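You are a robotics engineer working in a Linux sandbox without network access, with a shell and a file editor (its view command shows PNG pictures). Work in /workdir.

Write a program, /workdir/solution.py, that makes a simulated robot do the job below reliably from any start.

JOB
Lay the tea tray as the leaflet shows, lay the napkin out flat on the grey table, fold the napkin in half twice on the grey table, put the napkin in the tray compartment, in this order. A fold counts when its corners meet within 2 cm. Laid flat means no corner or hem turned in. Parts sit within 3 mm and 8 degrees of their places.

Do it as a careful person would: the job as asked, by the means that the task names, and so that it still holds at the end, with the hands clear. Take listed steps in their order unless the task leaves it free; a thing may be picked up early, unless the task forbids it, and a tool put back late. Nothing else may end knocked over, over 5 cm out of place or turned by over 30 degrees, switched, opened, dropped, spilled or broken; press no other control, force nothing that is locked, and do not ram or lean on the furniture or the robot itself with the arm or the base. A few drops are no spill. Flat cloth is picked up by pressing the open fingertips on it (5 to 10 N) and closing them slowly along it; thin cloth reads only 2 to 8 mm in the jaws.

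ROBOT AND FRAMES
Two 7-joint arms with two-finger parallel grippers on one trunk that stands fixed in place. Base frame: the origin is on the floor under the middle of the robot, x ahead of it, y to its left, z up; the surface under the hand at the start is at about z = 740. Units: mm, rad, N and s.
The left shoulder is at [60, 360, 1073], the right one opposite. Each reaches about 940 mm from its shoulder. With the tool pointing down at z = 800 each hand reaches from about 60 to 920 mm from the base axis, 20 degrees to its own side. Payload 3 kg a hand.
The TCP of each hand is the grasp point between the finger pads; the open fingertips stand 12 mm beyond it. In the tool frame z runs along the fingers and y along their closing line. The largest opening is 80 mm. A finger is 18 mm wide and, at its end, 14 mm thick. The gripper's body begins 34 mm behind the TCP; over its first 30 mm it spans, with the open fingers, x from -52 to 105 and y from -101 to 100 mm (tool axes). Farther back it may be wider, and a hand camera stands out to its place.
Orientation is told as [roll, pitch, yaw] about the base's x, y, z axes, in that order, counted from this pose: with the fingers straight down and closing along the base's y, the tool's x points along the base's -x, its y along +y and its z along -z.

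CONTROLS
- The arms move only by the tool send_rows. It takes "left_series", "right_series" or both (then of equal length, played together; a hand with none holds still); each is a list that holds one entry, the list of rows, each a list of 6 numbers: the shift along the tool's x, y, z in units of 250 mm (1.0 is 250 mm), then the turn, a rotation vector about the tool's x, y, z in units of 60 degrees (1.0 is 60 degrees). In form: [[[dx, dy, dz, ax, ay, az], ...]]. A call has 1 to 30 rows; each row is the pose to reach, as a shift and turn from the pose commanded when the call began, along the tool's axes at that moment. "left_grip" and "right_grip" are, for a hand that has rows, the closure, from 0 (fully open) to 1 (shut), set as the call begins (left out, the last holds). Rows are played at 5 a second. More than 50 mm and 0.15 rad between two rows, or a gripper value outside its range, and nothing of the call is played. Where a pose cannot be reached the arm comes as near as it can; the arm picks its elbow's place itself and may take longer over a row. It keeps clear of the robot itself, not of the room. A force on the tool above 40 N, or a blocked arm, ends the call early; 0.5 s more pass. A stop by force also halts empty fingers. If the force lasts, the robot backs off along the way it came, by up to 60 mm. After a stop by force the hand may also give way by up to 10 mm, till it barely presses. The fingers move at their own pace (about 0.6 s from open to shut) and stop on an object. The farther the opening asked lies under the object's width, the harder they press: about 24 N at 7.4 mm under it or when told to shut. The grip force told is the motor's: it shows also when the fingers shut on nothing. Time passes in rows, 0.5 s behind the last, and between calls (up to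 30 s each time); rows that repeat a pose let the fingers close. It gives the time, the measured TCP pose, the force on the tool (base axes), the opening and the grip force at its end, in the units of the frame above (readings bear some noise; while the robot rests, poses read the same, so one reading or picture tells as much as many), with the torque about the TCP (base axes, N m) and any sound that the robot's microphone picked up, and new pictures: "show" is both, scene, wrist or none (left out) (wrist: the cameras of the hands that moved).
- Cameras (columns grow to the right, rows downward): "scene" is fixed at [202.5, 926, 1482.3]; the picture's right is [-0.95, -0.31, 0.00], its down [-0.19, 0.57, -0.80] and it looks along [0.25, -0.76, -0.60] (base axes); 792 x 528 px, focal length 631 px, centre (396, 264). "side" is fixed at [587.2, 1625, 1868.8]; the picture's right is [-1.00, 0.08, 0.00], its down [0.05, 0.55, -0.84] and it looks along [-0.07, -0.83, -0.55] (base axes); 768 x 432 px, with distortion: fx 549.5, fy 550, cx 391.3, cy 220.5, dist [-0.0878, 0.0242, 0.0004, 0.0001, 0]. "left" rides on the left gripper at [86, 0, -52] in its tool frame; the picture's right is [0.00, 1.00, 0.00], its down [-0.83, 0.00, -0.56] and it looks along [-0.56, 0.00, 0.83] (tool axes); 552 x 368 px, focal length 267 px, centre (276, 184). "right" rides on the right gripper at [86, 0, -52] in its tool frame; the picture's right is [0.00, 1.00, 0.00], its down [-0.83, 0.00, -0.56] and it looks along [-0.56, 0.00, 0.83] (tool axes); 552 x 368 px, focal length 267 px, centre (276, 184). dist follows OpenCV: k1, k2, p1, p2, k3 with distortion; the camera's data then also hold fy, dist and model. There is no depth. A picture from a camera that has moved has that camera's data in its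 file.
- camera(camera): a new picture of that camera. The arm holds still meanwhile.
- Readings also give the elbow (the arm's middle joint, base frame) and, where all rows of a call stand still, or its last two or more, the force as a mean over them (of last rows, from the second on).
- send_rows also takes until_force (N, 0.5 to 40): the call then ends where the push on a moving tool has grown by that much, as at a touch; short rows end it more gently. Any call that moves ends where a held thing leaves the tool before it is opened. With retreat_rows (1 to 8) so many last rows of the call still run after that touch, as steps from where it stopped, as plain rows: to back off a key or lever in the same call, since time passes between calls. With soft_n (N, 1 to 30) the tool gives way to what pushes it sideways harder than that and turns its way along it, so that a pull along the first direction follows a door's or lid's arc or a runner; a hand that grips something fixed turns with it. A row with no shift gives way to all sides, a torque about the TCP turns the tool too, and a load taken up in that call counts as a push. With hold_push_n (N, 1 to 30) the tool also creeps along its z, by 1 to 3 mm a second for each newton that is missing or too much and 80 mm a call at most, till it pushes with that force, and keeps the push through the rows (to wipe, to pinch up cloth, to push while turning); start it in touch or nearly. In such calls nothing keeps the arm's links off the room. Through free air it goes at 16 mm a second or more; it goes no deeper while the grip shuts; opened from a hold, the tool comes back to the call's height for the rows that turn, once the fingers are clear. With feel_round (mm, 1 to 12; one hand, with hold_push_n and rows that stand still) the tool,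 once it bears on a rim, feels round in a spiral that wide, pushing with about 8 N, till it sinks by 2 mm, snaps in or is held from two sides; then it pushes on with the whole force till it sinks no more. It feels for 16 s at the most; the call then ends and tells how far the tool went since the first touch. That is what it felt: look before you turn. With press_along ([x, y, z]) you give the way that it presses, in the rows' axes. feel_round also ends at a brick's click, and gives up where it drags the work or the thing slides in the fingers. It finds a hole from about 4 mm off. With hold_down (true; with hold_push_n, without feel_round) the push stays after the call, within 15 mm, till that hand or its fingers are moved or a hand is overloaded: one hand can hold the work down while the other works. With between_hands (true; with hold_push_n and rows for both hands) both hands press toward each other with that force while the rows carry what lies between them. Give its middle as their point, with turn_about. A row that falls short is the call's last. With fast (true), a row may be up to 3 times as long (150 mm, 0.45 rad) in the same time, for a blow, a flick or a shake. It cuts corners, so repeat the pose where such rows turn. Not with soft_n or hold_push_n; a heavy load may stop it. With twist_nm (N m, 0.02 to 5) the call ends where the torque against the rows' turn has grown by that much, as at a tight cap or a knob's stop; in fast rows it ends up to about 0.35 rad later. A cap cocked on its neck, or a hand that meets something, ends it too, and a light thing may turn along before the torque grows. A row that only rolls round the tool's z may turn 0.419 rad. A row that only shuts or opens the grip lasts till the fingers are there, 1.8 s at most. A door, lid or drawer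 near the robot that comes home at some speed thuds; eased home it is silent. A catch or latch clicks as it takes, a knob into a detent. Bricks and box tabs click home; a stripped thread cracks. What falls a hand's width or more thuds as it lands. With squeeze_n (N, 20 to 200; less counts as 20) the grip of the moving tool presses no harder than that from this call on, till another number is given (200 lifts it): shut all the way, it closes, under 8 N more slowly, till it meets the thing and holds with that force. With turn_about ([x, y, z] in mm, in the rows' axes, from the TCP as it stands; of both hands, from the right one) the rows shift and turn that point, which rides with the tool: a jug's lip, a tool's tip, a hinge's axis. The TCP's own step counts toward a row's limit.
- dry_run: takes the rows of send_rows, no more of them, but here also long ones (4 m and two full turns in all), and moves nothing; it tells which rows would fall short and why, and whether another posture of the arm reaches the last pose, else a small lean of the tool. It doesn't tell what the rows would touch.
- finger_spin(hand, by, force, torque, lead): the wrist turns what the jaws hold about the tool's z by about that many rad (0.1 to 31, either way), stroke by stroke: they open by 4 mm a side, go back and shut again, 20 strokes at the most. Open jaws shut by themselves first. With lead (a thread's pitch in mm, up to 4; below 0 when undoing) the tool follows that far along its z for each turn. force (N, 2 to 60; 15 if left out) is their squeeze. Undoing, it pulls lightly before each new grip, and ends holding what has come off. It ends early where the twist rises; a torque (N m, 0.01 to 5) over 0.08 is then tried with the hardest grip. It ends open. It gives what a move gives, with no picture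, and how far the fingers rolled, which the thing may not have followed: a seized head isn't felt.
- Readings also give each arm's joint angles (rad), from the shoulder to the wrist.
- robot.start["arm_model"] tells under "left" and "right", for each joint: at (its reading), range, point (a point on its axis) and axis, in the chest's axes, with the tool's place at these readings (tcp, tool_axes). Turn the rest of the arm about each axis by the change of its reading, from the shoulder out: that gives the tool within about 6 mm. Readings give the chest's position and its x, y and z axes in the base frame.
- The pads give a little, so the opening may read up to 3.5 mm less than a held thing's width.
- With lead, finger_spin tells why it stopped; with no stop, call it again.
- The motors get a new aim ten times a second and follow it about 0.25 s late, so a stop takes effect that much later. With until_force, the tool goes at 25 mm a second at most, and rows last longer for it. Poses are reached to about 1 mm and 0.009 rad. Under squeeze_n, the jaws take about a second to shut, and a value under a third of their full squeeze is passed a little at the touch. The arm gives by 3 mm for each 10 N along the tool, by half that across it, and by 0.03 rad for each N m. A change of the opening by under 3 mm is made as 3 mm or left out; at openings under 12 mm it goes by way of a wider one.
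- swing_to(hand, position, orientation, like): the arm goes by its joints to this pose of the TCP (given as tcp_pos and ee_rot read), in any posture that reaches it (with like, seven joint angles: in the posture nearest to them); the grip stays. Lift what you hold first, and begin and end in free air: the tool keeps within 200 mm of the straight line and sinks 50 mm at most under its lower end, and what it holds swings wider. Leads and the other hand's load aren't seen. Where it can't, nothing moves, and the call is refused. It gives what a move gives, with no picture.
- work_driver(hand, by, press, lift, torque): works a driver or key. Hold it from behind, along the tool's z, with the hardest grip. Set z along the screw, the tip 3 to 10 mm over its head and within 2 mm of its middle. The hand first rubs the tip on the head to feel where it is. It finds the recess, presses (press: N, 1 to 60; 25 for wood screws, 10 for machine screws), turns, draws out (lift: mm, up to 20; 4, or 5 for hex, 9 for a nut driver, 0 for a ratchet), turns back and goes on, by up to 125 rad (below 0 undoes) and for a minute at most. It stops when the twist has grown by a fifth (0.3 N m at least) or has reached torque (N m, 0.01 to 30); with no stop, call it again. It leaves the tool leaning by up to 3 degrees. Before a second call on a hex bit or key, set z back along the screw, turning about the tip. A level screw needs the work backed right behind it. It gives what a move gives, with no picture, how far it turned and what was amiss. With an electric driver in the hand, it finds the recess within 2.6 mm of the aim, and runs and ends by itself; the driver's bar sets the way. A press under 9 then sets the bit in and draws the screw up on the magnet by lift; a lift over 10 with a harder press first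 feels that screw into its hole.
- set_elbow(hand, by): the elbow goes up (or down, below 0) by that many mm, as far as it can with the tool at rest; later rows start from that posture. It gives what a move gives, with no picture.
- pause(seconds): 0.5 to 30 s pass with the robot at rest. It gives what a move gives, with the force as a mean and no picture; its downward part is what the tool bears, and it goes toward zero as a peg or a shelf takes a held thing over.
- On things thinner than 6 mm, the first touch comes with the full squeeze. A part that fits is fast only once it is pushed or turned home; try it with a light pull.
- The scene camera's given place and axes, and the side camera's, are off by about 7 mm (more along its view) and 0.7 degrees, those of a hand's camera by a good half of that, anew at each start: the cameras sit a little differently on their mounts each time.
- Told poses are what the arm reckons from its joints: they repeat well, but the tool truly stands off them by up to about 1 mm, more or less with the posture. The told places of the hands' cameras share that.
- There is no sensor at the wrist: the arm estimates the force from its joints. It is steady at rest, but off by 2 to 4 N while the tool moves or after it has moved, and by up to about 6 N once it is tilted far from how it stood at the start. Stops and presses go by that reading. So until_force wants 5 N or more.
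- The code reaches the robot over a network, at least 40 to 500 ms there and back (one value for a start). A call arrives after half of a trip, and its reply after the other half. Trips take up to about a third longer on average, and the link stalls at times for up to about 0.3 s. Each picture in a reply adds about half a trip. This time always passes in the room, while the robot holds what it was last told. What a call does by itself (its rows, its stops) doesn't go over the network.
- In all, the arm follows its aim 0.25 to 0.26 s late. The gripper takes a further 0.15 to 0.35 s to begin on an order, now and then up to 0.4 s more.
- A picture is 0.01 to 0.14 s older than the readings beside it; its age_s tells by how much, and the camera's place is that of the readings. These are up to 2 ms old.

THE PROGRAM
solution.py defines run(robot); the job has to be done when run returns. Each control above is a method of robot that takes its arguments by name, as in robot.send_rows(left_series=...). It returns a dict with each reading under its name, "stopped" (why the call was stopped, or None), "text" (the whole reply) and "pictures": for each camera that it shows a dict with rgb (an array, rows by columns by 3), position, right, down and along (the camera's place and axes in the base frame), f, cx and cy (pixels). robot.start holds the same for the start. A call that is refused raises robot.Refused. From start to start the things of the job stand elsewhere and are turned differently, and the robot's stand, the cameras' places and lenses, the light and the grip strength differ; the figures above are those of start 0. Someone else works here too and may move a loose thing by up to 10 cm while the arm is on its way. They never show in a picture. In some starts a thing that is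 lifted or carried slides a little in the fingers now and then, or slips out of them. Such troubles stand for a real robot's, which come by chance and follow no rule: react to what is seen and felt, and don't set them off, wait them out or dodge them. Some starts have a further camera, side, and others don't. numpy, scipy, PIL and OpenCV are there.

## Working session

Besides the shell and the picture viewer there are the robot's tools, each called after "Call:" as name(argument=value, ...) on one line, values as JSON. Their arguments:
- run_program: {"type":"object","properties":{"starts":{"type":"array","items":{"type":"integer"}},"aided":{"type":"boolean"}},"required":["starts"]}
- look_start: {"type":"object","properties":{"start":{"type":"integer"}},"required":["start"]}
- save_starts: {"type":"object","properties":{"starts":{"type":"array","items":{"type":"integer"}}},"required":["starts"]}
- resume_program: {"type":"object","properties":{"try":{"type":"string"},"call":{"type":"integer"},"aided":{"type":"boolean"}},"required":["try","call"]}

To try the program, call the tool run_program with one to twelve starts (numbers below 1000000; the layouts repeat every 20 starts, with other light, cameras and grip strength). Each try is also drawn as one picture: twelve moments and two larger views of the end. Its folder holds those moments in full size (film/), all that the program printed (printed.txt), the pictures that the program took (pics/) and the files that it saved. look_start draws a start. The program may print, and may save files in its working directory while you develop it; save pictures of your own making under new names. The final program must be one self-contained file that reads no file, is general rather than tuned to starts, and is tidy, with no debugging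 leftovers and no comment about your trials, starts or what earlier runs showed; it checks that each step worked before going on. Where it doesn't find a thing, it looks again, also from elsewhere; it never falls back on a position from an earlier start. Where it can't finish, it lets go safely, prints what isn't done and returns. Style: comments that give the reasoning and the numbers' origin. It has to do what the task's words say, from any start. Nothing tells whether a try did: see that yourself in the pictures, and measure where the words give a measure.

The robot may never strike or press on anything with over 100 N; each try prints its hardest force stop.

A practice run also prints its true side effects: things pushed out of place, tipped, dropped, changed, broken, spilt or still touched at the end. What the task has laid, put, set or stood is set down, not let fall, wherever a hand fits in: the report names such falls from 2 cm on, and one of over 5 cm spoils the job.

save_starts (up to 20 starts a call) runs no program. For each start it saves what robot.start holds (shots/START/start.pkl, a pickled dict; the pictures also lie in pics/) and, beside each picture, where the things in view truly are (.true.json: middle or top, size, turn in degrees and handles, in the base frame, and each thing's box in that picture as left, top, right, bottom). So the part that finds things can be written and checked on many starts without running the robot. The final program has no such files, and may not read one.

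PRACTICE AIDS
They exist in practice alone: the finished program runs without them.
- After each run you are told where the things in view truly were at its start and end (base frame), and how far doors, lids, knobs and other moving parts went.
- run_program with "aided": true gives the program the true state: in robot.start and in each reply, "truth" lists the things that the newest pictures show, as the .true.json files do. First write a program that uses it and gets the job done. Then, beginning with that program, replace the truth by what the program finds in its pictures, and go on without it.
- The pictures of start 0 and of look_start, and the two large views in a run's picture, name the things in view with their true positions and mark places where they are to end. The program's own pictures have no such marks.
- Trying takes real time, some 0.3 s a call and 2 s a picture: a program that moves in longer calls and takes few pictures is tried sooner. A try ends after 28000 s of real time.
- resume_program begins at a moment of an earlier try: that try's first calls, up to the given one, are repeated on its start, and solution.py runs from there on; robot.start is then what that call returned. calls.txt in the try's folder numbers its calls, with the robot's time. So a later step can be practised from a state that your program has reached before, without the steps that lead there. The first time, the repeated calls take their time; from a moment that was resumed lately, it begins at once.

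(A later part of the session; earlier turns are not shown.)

```bash
cd /workdir; ./rel.sh 123; grep -n VARIANT src/*.py; cat src/xl.py src/dev.py; cat lg.sh rel.sh rr.sh
```

```text
== 123_start13 looks 9
F 1 lean [0.13 0.13] -1.1 0 0 40 SHUT0 [165 162 -158 -160] SHUT [r l] w [2.0 1.8] draw [-22 -20 14 16] REL1 [1 -3] [4 -1] 
F 2 lean [0.36 0.0] 20 len 137 SHUT0 [164 -161 -162 162] SHUT [r l] w [2.3 2.3] draw [-31 19 31 -28] REL back [1 13 -1 -13] side [-2 -9 8 3] max 28 top 764 
S 0.13 [right] REL back [27 0 -20 -7] side [-10 -3 20 -7] max 57 top 773 
== 123_start14 looks 11
F 1 lean [0.28 0.28] -0.9 35 0 60 SHUT0 [160 161 -158 -156] SHUT [r l] w [4.8 5.6] draw [-22 -18 17 14] REL1 [23 49] [9 0] 
F 2 lean [0.36 0.0] 20 len 140 FAILED the hands do not get down to the napkin REL1 [23 49] [9 0] 
F 2 lean [0.36 0.0] 20 len 139 FAILED the hands do not get down to the napkin REL1 [23 49] [9 0] 
F 2 lean [0.36 0.0] 20 len 140 FAILED the hands do not get down to the napkin REL1 [23 49] [9 0] TypeError: NoneType object is not subscriptable 
== 123_start17 looks 9
F 1 lean [0.0 0.0] -1.1 0 0 40 SHUT0 [165 161 -160 -158] SHUT [r l] w [1.8 2.0] draw [-20 -21 16 17] REL1 [2 -2] [11 -4] 
F 2 lean [0.28 0.0] 20 len 137 SHUT0 [163 -160 -164 161] SHUT [r l] w [2.6 2.4] draw [-20 17 28 -26] REL back [8 7 -1 -14] side [-6 -8 10 4] max 25 top 765 
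S -1.34 [right] REL back [-56 63 -33 26] side [-63 -50 89 24] max 169 top 795 
== 123_start18 looks 21
F 1 lean [0.13 0.13] -1.1 0 0 40 SHUT0 [166 162 -160 -160] SHUT [r l] w [2.1 4.8] draw [-23 -21 17 16] REL1 [0 -9] [4 -3] 
F 2 lean [0.36 0.0] 20 len 143 SHUT0 [163 -158 -161 154] SHUT [r l] w [2.7 2.7] draw [-22 27 30 -22] REL back [14 -5 -2 -8] side [-10 3 5 2] max 24 top 759 
S -0.40 [right] FAILED the fingers have missed the napkin REL back [14 -5 -2 -7] side [-9 3 4 3] max 24 top 755 
== 123_start2 looks 14
F 1 lean [0.13 0.13] -1.1 0 0 40 SHUT0 [164 159 -157 -157] SHUT [r l] w [5.3 1.9] draw [-18 -18 13 15] REL1 [4 -4] [10 4] 
F 2 lean [0.36 0.0] 20 len 135 FAILED the hands do not get down to the napkin REL1 [4 -4] [10 4] 
F 2 lean [0.36 0.0] 20 len 135 FAILED the hands do not get down to the napkin REL1 [4 -4] [10 4] 
F 2 lean [0.36 0.0] 20 len 135 SHUT0 [167 -155 -151 163] SHUT [r l] w [10.3 2.3] draw [-9 24 26 -13] REL back [26 20 -23 -23] side [-29 -54 45 37] max 109 top 764 
S 1.31 [right] REL back [17 36 -42 -11] side [-59 -45 52 52] max 127 top 795 
== 123_start22 looks 45
 raise Failed"the napkin does not lie flat" <run_path>.Failed: the napkin does not lie flat 
== 123_start24 looks 18
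F 1 lean [0.0 0.13] -1.1 0 0 40 SHUT0 [164 163 -160 -159] SHUT [r l] w [2.0 2.0] draw [-21 -23 16 16] REL1 [-1 0] [2 -1] 
F 2 lean [0.36 0.0] 20 len 138 SHUT0 [161 -165 -166 161] SHUT [r l] w [2.7 2.4] draw [-25 30 32 -25] REL back [1 5 2 -9] side [0 -3 2 1] max 15 top 757 
S 0.44 [right] REL back [17 14 12 -43] side [-13 -7 -4 25] max 71 top 787 
== 123_start33 looks 40
F 1 lean [0.0 0.13] -1.1 0 0 40 SHUT0 [-155 160 164 -158] SHUT [r l] w [2.0 1.7] draw [24 -17 -21 13] REL1 [6 -6] [-9 -15] 
F 2 lean [0.36 0.0] 20 len 142 SHUT0 [168 162 -164 -149] SHUT [r l] w [2.7 2.0] draw [-24 -26 33 34] REL back [4 3 4 -11] side [-7 -3 1 10] max 24 top 755 
S 0.13 [right] FAILED the fingers have missed the napkin  raise Failed"the napkin is not to be seen" <run_path>.Failed: the napkin is not to be seen 
== 123_start34 looks 45
 raise Failed"the napkin does not lie flat" <run_path>.Failed: the napkin does not lie flat 
== 123_start37 looks 45
FAILED the fingers have missed the napkin  raise Failed"the napkin does not lie flat" <run_path>.Failed: the napkin does not lie flat 
== 123_start38 looks 45
 raise Failed"the napkin does not lie flat" <run_path>.Failed: the napkin does not lie flat 
== 123_start4 looks 10
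F 1 lean [0.0 0.13] -1.1 0 0 40 SHUT0 [168 163 -160 -159] SHUT [r l] w [1.8 1.8] draw [-21 -22 16 17] REL1 [5 -4] [5 -7] 
F 2 lean [0.36 0.0] 20 len 136 SHUT0 [167 -157 -164 163] SHUT [r l] w [2.9 2.5] draw [-24 26 28 -26] REL back [9 -3 0 -6] side [-7 0 7 1] max 17 top 756 
S 0.43 [right] FAILED the fingers have missed the napkin REL back [10 -3 -1 -6] side [-7 1 6 1] max 18 top 753 
src/dev.py:62:VARIANT=START//20%2
src/xl.py:27:    k=int(open('/workdir/v/variant').read()); open('/workdir/v/variant','w').write(str(k+1)); dbg('VARIANT',k); return k

import os,re,glob,json
START=int(os.getcwd().split('start')[-1]) if 'start' in os.getcwd() else 0
def setup(robot,parts=True):
    room=Room(robot)
    for f in sorted(glob.glob('/workdir/runs/*_start%d/out.txt'%START)):
        for l in open(f):
            if l.startswith('MOUNT'): room.mount[l.split()[1]]=vec(*re.search(r'\[(.*?)\]',l).group(1).split())/[1,1,1,57,57,57]
    if len(room.mount)<2: room.mount={}; room.survey()
    else:
        for h in HANDS: dbg('MOUNT',h,room.mount[h]*[1,1,1,57,57,57])
    T=json.load(open('/workdir/truth.json'))[str(START%20)]
    P=lambda n,dy=0:Pose(at(T[n].get('centre',T[n].get('top')),740),turn(np.radians(T[n]['yaw']+dy)*UP))
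    room.table=P('grey table',-90); room.tray=P('tea tray'); room.leaflet=P('leaflet',90)
    if 'white parts board' in T: room.board=P('white parts board',90)
    if parts:
        for p in SEATS:
            if parts==2: room.parts[p]=room.seat(p)
            elif _NAMES[p.name] in T: room.parts[p]=shifted(P(_NAMES[p.name]),8*UP)
    room.napkin=vec(T['napkin']['centre']); c=Cloth(room)
    c.choose_place()
    return room,c
def home(room):
    for h in HANDS: room.swing(h,LOOKOUT[h])
def variant():
    if 'm_start' in os.getcwd(): return 0
    k=int(open('/workdir/v/variant').read()); open('/workdir/v/variant','w').write(str(k+1)); dbg('VARIANT',k); return k

# ---- dev harness
import pickle as _pk, time as _tm, traceback as _tb
np.set_printoptions(suppress=True,precision=1,linewidth=220)
_out=open('out.txt','w')
def dbg(*a):
    _out.write(' '.join(('%.3g'%x if abs(x)<100 else '%.1f'%x) if isinstance(x,(float,np.floating)) else str(x) for x in a)+'\n'); _out.flush()
class Spy:
    def __init__(s,robot):
        s._r=robot; s.Refused=robot.Refused; s.log=[]; s.n=0; s.tag=''; s.truth={}
        s.start=robot.start
        if 'left_tcp_pos' not in s.start: s.start=robot.pause(seconds=0.5); s.n+=1
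        s.state=s.start; s._t(s.start); s.t0=_tm.time(); s.tl=_tm.process_time()
    def _t(s,r):
        for t in r.get('truth') or []: s.truth[t['name']]=t
    def __getattr__(s,name):
        f=getattr(s._r,name)
        def g(**k):
            cpu=_tm.process_time()-s.tl
            try: r=f(**k)
            except s.Refused as e:
                s.n+=1; dbg('  #%d'%s.n,name,'REFUSED',str(e)[:300]); s.tl=_tm.process_time(); raise
            s.n+=1; s._t(r)
            if 'clock' in r: s.state={a:b for a,b in r.items() if a not in('pictures','truth','text')}
            txt=''
            if 'clock' in r:
                for h in HANDS:
                    if h+'_series' in k or k.get('hand')==h or name=='pause':
                        txt+=' %s%s%s w%.1f F%s'%(h[0].upper(),np.round(r[h+'_tcp_pos'],1).tolist(),np.round(r[h+'_ee_rot'],2).tolist(),r[h+'_width'],r.get(h+'_mean force',r[h+'_force']))
                txt=txt.replace(', ',',')+' t%.1f'%r['clock']
            ex={a:b for a,b in k.items() if 'series' not in a and a not in('position','orientation')}
            bad={a:b for a,b in r.items() if 'reach' in a or 'short' in a or 'sound' in a or 'heard' in a or 'micro' in a}
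            dbg('  #%d'%s.n,name,ex or '',txt,r['stopped'] or '',bad or '','rt%.0f'%(_tm.time()-s.t0),'cpu%.1f'%cpu if cpu>.5 else '')
            for c,p in (r.get('pictures') or {}).items():
                s.log.append(('#%d %s'%(s.n,s.tag),{'pictures':{c:p},'state':s.state,'truth':r.get('truth')}))
            s.tl=_tm.process_time()
            return r
        return g
    def nap(s):
        t=s.truth['napkin']; c=np.array(t['own_corners'])
        dbg('NAP',c.astype(int).tolist(),t['lies_open'],t['top_z'],norm(c-np.roll(c,-1,0)),{k:v for k,v in t.items() if k not in('name','centre','corners','own_corners','lies_open','top_z','box')} or ''); return c
_run=run
def run(robot):
    global SPY
    SPY=Spy(robot)
    try: _run(SPY)
    except Exception:
        dbg(_tb.format_exc()); print(_tb.format_exc()[-80:])
    finally: _pk.dump(SPY.log,open('log.pkl','wb'))
_NAMES={'teapot':'clay teapot','infuser':'tea infuser','lid':'teapot lid','saucer':'cup saucer','cup':'tea cup','tray':'tea tray','board':'white parts board','table':'grey table','leaflet':'leaflet'}
def off(thing,pose):
    if pose is None: return 'none'
    n=thing if isinstance(thing,str) else thing.name; t=SPY.truth.get(_NAMES[n])
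    c=pose.p if isinstance(thing,str) else apply(pose,thing.middle)
    y=np.degrees(bearing(pose.R[:,0])); tl=np.degrees(tilt_of(pose))
    if not t: return '@%s y%.0f t%.0f'%(c,y,tl)
    e=c-vec(*t.get('centre',t.get('top')))
    return '@%s err%s'%(c.round().astype(int),e[:2] if isinstance(thing,str) else e)+(' y%.1f/%.0f'%(y,t['yaw']) if n in('teapot','tray','leaflet') else '')+('' if isinstance(thing,str) else ' t%.1f/%.0f'%(tl,t['tilt']))

import os as _os
START=int(_os.getcwd().split('start')[-1]) if 'start' in _os.getcwd() else 0
VARIANT=START//20%2
_NS=[0]
def seen(s,k=4):
    for i in range(1,k+1): SPY.log[-i]=(SPY.log[-i][0].strip()+' top%d.'%_NS[0],SPY.log[-i][1])
    dbg('SEE',_NS[0],'call',SPY.n,'spread',s.spread,[(k.tip.round().astype(int).tolist(),round(float(k.sure),2)) for k in s.handles]); _NS[0]+=1
    if 'napkin' in SPY.truth:
        c=SPY.last=SPY.nap()
        if 'lead' in SPY.__dict__: dbg(rel())
    return ''
def rel():
    c=np.array(SPY.truth['napkin']['own_corners']); lead=SPY.lead; d=c[:,:2]-c[:,:2].mean(0); D=norm(c[:,None]-c)
    if D.max()>250: return 'REL1 %s %s'%tuple((vec(-lead,across(lead))@(c[a]-c[b])[:2]).round().astype(int).tolist() for a,b in(((1,0),(2,3)) if D[0,1]<D[0,3] else ((3,0),(2,1))))
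    if c[:,2].mean()>760 or SPY.truth['napkin']['top_z']>870: return 'HANG %s'%(SPY.truth['napkin']['top_z']-c[:,2]).astype(int).tolist()
    return 'REL back %s side %s max %.0f top %.0f open %s'%((-d@lead).round().astype(int).tolist(),(d@across(lead)).round().astype(int).tolist(),D.max(),SPY.truth['napkin']['top_z'],SPY.truth['napkin']['lies_open'])
def pic(room,h,tag):
    if not SPY.truth or 'lead' not in SPY.__dict__: return ''
    SPY.tag=tag; room.robot.camera(camera=h); SPY.tag=''
    return 'PIC %s w %s %s'%(tag,room.width(h),rel())
def shut(room,paths,spot,lead):
    SPY.lead=lead; [pic(room,h,'shut') for h in paths]
    d=(np.array(SPY.truth['napkin']['own_corners'])-SPY.last)[:,:2] if SPY.truth else np.zeros((4,2))
    dbg('SHUT0',((SPY.last[:,:2]-fingertips(min((room.pose(h) for h in paths),key=lambda p:norm(p.p-SPY.last.mean(0)))))@lead).round().astype(int).tolist()) if SPY.truth else 0
    return 'SHUT %s off %s w %s draw %s lat %s'%([h[0] for h in paths],[round(float((fingertips(room.pose(h))-spot)@lead),1) for h in paths],[room.width(h) for h in paths],(d@lead).round().astype(int).tolist(),(d@across(lead)).round().astype(int).tolist())
#!/bin/bash
# lg.sh RUN_startN [grep pattern]
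grep -v '^  #\|   spot' /workdir/runs/$1/out.txt | sed 's/array//g; s/np.float64//g; s/  */ /g; s/\(\.[0-9][0-9]\)[0-9]*/\1/g; s/\[ /[/g' | grep -E "${2:-.}" | cut -c1-${3:-190}
#!/bin/bash
for d in runs/$1_start*; do r=${d#runs/}; echo "== $r looks $(grep -c ^SEE $d/out.txt)"; ./lg.sh $r '^REL|SHUT|^FOLD|^STOW|Error|Failed|FAILED' 200 | sed 's/ open.*//; s/[(),]//g; s/ off \[[^]]*\]//; s/ lat .*//' | tr -d "'" | tr '\n' ' ' | sed 's/FOLD/\nF/g; s/STOW/\nS/g' | sed '/^$/d'; echo; done
#!/bin/bash
for a in "$@"; do for d in runs/${a}_start*; do echo -n "== ${d#runs/} "; ./lg.sh ${d#runs/} 'PIC (down|end)|Err|SHUT |FAIL' | sed 's/ open 0.*//; s/PIC //; s/REL1\? //; s/ off \[[^]]*\]//; s/ lat .*//; s/,//g' | tr -d "'" | tr '\n' '|' ; echo; done; python3 hang.py $a | grep hang; done
```

```bash
cd /workdir; cat src/cloth_eye.py
```

```text
# ---------------------------------------------------------------- seeing the napkin

NAPKIN, PITCH = 315.0, 52.5  # length of its sides, and the distance between its pale stripes
Flaw = namedtuple("Flaw", "hem width spot outward")
DIAGONALS = vec([1, 1], [-1, 1], [-1, -1], [1, -1])  # far left, near left, near right, far right
Corner = namedtuple("Corner", "tip inward sure")


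def line_through(points):
    """A point and the direction of the best line through these points, and how far they stray from it."""
    middle = points.mean(0)
    _, spread, axes = np.linalg.svd(points - middle, full_matrices=False)
    return middle, axes[0] * np.sign(axes[0] @ (points[-1] - points[0])), spread[1] / np.sqrt(len(points))


class Sheet:
    """The napkin as it lies, from views on either side of it."""

    def __init__(self, views, middle, ground=TABLE):
        self.level = ground + 1
        self.chart = chart = Chart(middle, vec(330, 380), 1.0)
        yellow = [chart.lay(view, view.colour("yellow"), self.level) for view in views]
        # What stands up shows at a different place in each view, so only what all of them show is under the cloth.
        mask = grown(grown(mean_seen(np.where(np.isnan(yellow), np.nan, np.greater(yellow, 0.5))) > 0.9, 7), -7)
        contours = cv2.findContours(mask.astype(np.uint8), cv2.RETR_EXTERNAL, cv2.CHAIN_APPROX_NONE)[0]
        if max(map(cv2.contourArea, contours), default=0) < 0.05 * NAPKIN ** 2:  # a heap covers a quarter
            raise Failed("the napkin is not to be seen")
        contour = max(contours, key=cv2.contourArea)
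        self.mask = cv2.drawContours(np.zeros(mask.shape, np.uint8), [contour], 0, 1, -1) > 0
        ring = ndimage.gaussian_filter1d(contour[:, 0, ::-1] * chart.cell + chart.origin, 1.5, axis=0, mode="wrap")
        walked = np.cumsum(norm(ring - np.roll(ring, 1, 0)))
        self.outline = np.column_stack([np.interp(np.arange(1, walked[-1]), walked, column) for column in ring.T])  # anticlockwise, 1 mm apart
        self.spread = self.mask.sum() * (chart.cell / NAPKIN) ** 2
        self.middle = chart.points[self.mask].mean(0)
        self.views = views = [view for view in views if view.shows(at(self.middle, self.level))] or views
        self.plain = [np.nanpercentile(chart.lay(view, view.saturation, self.level)[self.mask], 60) for view in views]
        self.depth = ndimage.distance_transform_edt(self.mask)
        self.handles = self.find_handles()
        self.tips = vec(*(corner.tip for corner in self.handles))
        self.skew = norm(self.tips[0] - self.tips[2]) - norm(self.tips[1] - self.tips[3])

    def paleness(self, points, outward):
        """0 on plain yellow, 0.5 on a stripe and 1 on the table, in the two views taken farthest `outward`."""
        points = at(points, self.level)
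        order = sorted(zip(self.views, self.plain), key=lambda pair: (
            pair[0].shows(points).mean() > 0.9, pair[0].camera.p[:2] @ outward), reverse=True)
        return np.array([np.clip(1 - sample(view.saturation, view.project(points)) / plain, 0, 1) for view, plain in order[:2]])

    def corner_at(self, index):
        """The corner that the outline makes here, and how sure it is that this is one of the napkin's own.

        Those are square and plain, and along their hems the first stripe comes after a whole pitch.
        """
        tip = self.outline[index]
        ahead, back = (line_through(self.outline.take(index + way * np.arange(3, 18), 0, mode="wrap"))[1] for way in (1, -1))
        angle = (bearing(back) - bearing(ahead)) % (2 * np.pi)
        inward, striped, plain = heading(bearing(ahead) + angle / 2), [], []
        for way in (1, -1):
            start, along, stray = line_through(self.outline.take(index + way * np.arange(8, 48), 0, mode="wrap"))
            within, start = way * across(along), start + along * ((tip - start) @ along)
            hem = self.paleness(start + np.arange(9, 60)[:, None, None] * along + vec(9, 11, 13)[:, None] * within, -within).mean(-1).min(0)
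            striped.append(np.clip((hem[36:].max() - hem[:29].max()) / 0.3, -1, 1) * np.clip(2.5 - stray, 0, 1))
            cell = self.paleness(start + box(range(9, 30, 2), range(9, 20, 2)) @ vec(along, within), -along - within)
            plain.append(np.clip(1.5 - cell.max(1).min() / 0.25, 0, 1))
        sure = np.max(np.multiply(striped, plain) * np.minimum(1 + np.flip(striped), 1)) * np.clip((2.35 - angle) / 0.45, 0, 1)
        return Corner(tip, inward, max(sure, 0.6 * np.clip((1.45 - angle) / 0.3, 0, 1)))

    def corners(self):
        """Where the outline turns most sharply, anticlockwise."""
        ahead, back = (bearing(np.roll(self.outline, -14 * way, 0) - self.outline) for way in (1, -1))
        angles = (back - ahead) % (2 * np.pi)
        sharpest = angles == ndimage.minimum_filter1d(angles, 25, mode="wrap")
        return [self.corner_at(index) for index in np.flatnonzero(sharpest & (angles < 2.95))]

    def find_handles(self):
        """Four corners to spread it by, in the order of DIAGONALS: those that span most, by preference its own."""
        corners = self.corners()
        tips, _, sure = map(np.array, zip(*corners))
        fours = np.array(list(itertools.combinations(range(len(corners)), 4)))
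        a, b, c, d = tips[fours.T]
        four = fours[np.argmax(np.sum(across(c - a) * (d - b), 1) * np.prod(1 + 0.6 * sure[fours], 1))]
        four = max((np.roll(four, k) for k in range(4)), key=lambda order: np.sum(tips[order] * DIAGONALS))
        return [corners[k] for k in four]

    def foothold(self, point, depth=12):
        """The nearest spot that is at least `depth` within the outline."""
        spots = self.chart.points[self.depth > depth]
        return spots[norm(spots - point).argmin()]

    def mirror_line(self, side):
        """Points, 1 mm apart, along the fold that halves the side after corner `side`."""
        a, b, c, d = np.roll(self.tips, -side, 0)
        breadth, length = a + d - b - c, c + d - a - b
        line = unit(norm(length) * length - norm(breadth) * across(breadth))
        return self.tips.mean(0) + np.arange(-200, 200)[:, None] * line

    def within(self, line):
        """The points of a line at which a finger, 18 mm wide, stands wholly on the cloth."""
        return line[self.chart.read(self.depth, line) > 11]

    def flaws(self):
        """Places on the outline where cloth is missing: between the hem and its first stripe, or from the width."""
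        depths = np.arange(-40, 400)
        for a, b, c, d in (np.roll(self.tips, -side, 0) for side in range(4)):
            steps = np.arange(4, max(norm(b - a) - 3, 5), 3)
            shares = steps[:, None] / norm(b - a)
            ways = unit((1 - shares) * (d - a) + shares * (c - b))
            strip = (a + shares * (b - a))[:, None] + depths[:, None] * ways[:, None]
            cloth = self.chart.read(self.mask, strip) > 0.5
            pale = ndimage.uniform_filter(self.paleness(strip[:, :180], -ways.mean(0)).mean(0), (7, 3), mode="nearest")
            edges = np.minimum(cloth.argmax(1), 110)
            hems = PITCH - 15 - vec(*(profile[edge + 15:edge + 64].argmax() for profile, edge in zip(pale, edges)))
            hems -= np.clip(np.percentile(hems, 30), -3, 3)  # the pattern is 2.5 mm off the napkin's middle
            widths = (NAPKIN - len(depths) + edges + cloth[:, ::-1].argmax(1)) * (np.minimum(steps, steps[::-1]) > 30)
            yield from (Flaw(hem, width, points[edge], -way)
                        for hem, width, points, edge, way in zip(hems, widths, strip, edges, ways) if hem > 7 or width > 9)
```

View /workdir/runs/123_start24/film.png

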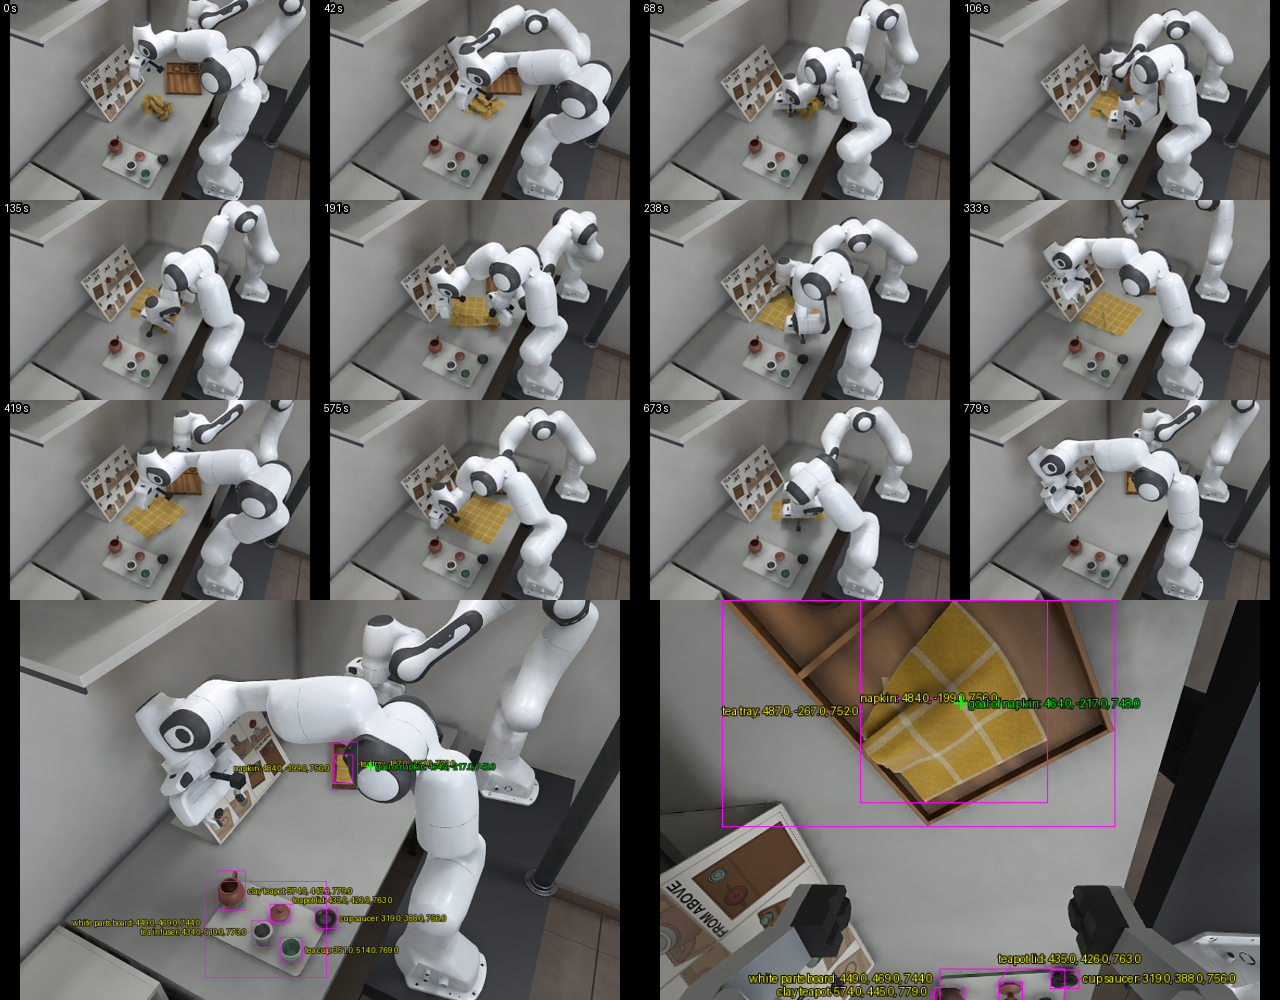

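```bash
cd /workdir; cat src/core.py
```

```text
import itertools
from collections import Counter, namedtuple

import cv2
import numpy as np
from scipy import ndimage
from scipy.optimize import least_squares
from scipy.spatial import cKDTree
from scipy.spatial.transform import Rotation

# ---------------------------------------------------------------- geometry

LEFT, RIGHT = HANDS = ("left", "right")
OTHER = {LEFT: RIGHT, RIGHT: LEFT}
SIDE = {LEFT: 1.0, RIGHT: -1.0}
UP = np.array([0.0, 0.0, 1.0])
FINGERS_DOWN = np.diag([-1.0, 1.0, -1.0])  # tool axes at roll = pitch = yaw = 0
TABLE = 740.0  # height of the table top, as told
Pose = namedtuple("Pose", "p R")


class Failed(Exception):
    """A step that cannot be completed; the text says why."""


def vec(*values):
    return np.array(values, float)


def norm(v):
    return np.linalg.norm(v, axis=-1)


def unit(v):
    return v / np.maximum(norm(v), 1e-9)[..., None]


def wrap(angle):
    return (angle + np.pi) % (2 * np.pi) - np.pi


def heading(angle):
    return np.stack([np.cos(angle), np.sin(angle)], -1)


def bearing(v):
    return np.arctan2(v[..., 1], v[..., 0])


def across(v):
    """The level vector v turned a quarter turn to its left."""
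    return np.stack([-v[..., 1], v[..., 0]], -1)


def at(xy, z):
    xy = np.asarray(xy, float)[..., :2]
    return np.concatenate([xy, np.broadcast_to(z, xy.shape[:-1])[..., None]], -1)


def turn(rotation_vector):
    return Rotation.from_rotvec(rotation_vector).as_matrix()


def tipped(lean):
    """Rotation that tips the vertical toward `lean`, by the length of `lean` in rad."""
    return turn([-lean[1], lean[0], 0.0])


def lean_of(axis):
    return heading(bearing(axis)) * np.arccos(np.clip(axis[2], -1, 1))


def attitude(yaw, lean=(0.0, 0.0)):
    """Tool axes: fingers down, turned by `yaw`, then the wrist tipped toward `lean`."""
    return tipped(lean) @ turn(yaw * UP) @ FINGERS_DOWN


def shifted(pose, by):
    return Pose(pose.p + by, pose.R)


def drawn_back(pose, by):
    return shifted(pose, -by * pose.R[:, 2])


# ---------------------------------------------------------------- arms

SHOULDER = {hand: vec(60, 360 * SIDE[hand], 1073) for hand in HANDS}
# From arm_model: the wrist lies 207 mm behind the TCP, and the last joint turns
# 2.86 rad either way from a middle that is 0.785 rad inward of the arm's bearing.
WRIST_BACK, YAW_SPAN, YAW_MIDDLE = 207.0, 2.86, 0.785
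TIP = 12.0  # fingertips beyond the TCP


def yaw_and_lean(hand, pose):
    """Inverse of attitude(), with the yaw unwrapped into the last joint's range.

    Also gives how far that yaw is from the middle of the range.
    """
    lean = lean_of(-pose.R[:, 2])
    yaw = bearing((tipped(lean).T @ pose.R @ FINGERS_DOWN)[:, 0])
    wrist = pose.p - WRIST_BACK * pose.R[:, 2]
    middle = bearing(wrist - SHOULDER[hand]) - SIDE[hand] * YAW_MIDDLE
    return middle + wrap(yaw - middle), lean, abs(wrap(yaw - middle))


def wrist_of(hand, pose):
    """Where the forearm ends, and how steeply it runs down to there with the elbow up.

    From arm_model: the upper arm is 327 mm long, the forearm 393 mm, and it ends 88 mm off the tool's axis.
    """
    z, out = pose.R[:, 2], drawn_back(pose, WRIST_BACK).p - SHOULDER[hand]
    radial = unit(at(out, 0))
    wrist = out - 88 * unit(radial - (radial @ z) * z)
    span = np.clip(norm(wrist), 100, 719)
    return SHOULDER[hand] + wrist, np.arccos((span ** 2 + 393 ** 2 - 327 ** 2) / (2 * 393 * span)) - np.arcsin(unit(wrist)[2])


def comfort(hand, pose):
    """How far within the arm's reach a pose is: below 0 it is out of reach, from 1 on easy.

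    The elbow's range lets the wrist be 213 to 719 mm from the shoulder. The wrist
    bends back by 0.58 rad from the forearm's end, which is itself bent by 0.21 rad.
    """
    (wrist, slope), z = wrist_of(hand, pose), pose.R[:, 2]
    out = wrist - SHOULDER[hand]
    bend = np.arctan2(-z[2], unit(at(out, 0)) @ z) - slope - 0.21
    return min((norm(out) - 225) / 60, (700 - norm(out)) / 60, (bend + 0.45) / 0.3,
               (YAW_SPAN - 0.2 - yaw_and_lean(hand, pose)[2]) / 0.6, 1)


def between(hand, a, b, shares):
    """Poses part of the way from a to b, turning the way round that the last joint allows."""
    (yaw_a, lean_a, _), (yaw_b, lean_b, _) = yaw_and_lean(hand, a), yaw_and_lean(hand, b)
    return [Pose(a.p + s * (b.p - a.p), attitude(yaw_a + s * (yaw_b - yaw_a), lean_a + s * (lean_b - lean_a)))
            for s in shares]


def rows_needed(hand, a, b, step):
    (yaw_a, lean_a, _), (yaw_b, lean_b, _) = yaw_and_lean(hand, a), yaw_and_lean(hand, b)
    angle = np.hypot(abs(yaw_b - yaw_a) + 0.4 * norm(lean_b - lean_a), norm(lean_b - lean_a))
    return int(max(norm(b.p - a.p) / step, angle / 0.14)) + 1  # a row may turn 0.15 rad


class Arms:
    """Moves the two hands through poses given in the base frame."""

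    def __init__(self, robot):
        self.robot = robot
        self.reading = robot.start

    def pose(self, hand):
        R = Rotation.from_euler("xyz", self.reading[hand + "_ee_rot"]).as_matrix() @ FINGERS_DOWN
        return Pose(vec(*self.reading[hand + "_tcp_pos"]), R)

    def width(self, hand):
        return self.reading[hand + "_width"]

    def force(self, hand):
        return vec(*self.reading.get(hand + "_mean force", self.reading[hand + "_force"]))

    def series(self, paths):
        arguments = {}
        for hand, path in paths.items():
            now = self.pose(hand)
            arguments[hand + "_series"] = [[
                [*(now.R.T @ (pose.p - now.p) / 250),
                 *(Rotation.from_matrix(now.R.T @ pose.R).as_rotvec() / (np.pi / 3))] for pose in path]]
        return arguments

    def play(self, paths, opening=None, **options):
        """One call of send_rows. True if it was neither stopped nor fell short."""
        arguments = self.series(paths)
        if opening is not None:
            arguments.update({hand + "_grip": float(np.clip(1 - opening / 80, 0, 1)) for hand in paths})
        self.reading = self.robot.send_rows(**arguments, **options)
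        return self.reading["stopped"] is None and not any("out of reach" in key for key in self.reading)

    def trace(self, goals, step):
        """Rows through each hand's waypoints; the hands pass their waypoints together."""
        goals = {hand: [goal] if isinstance(goal, Pose) else list(goal) for hand, goal in goals.items()}
        paths = {hand: [self.pose(hand)] for hand in goals}
        for leg in zip(*goals.values()):
            count = max(rows_needed(hand, paths[hand][-1], goal, step) for hand, goal in zip(goals, leg))
            for hand, goal in zip(goals, leg):
                paths[hand] += between(hand, paths[hand][-1], goal, np.arange(1, count + 1) / count)
        return {hand: path[1:] for hand, path in paths.items()}

    def move(self, goals, step=47.0, opening=None, **options):
        """Straight moves of `step` mm a row (50 allowed), in calls of 30 rows."""
        paths = self.trace(goals, step)
        for start in range(0, len(next(iter(paths.values()))), 30):
            if not self.play({hand: path[start:start + 30] for hand, path in paths.items()}, opening, **options):
                return False
        return True

    def shift(self, hands, by, **options):
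        return self.move({hand: shifted(self.pose(hand), by) for hand in hands}, **options)

    def rest(self, hands, rows, **options):
        return self.play({hand: [self.pose(hand)] * rows for hand in hands}, **options)

    def swing(self, hand, goal):
        """By the joints to `goal`, in the posture nearest to the plain one with the elbow up."""
        azimuth, yaw = bearing(goal.p - SHOULDER[hand]), yaw_and_lean(hand, goal)[0]
        try:
            self.reading = self.robot.swing_to(
                hand=hand, position=goal.p.tolist(),
                like=[-SIDE[hand] * azimuth, 0.3, 0.0, 2.0, 0.0, 0.8, SIDE[hand] * (yaw - azimuth)],
                orientation=Rotation.from_matrix(goal.R @ FINGERS_DOWN).as_euler("xyz").tolist())
        except self.robot.Refused:
            return False
        return self.reading["stopped"] is None
```

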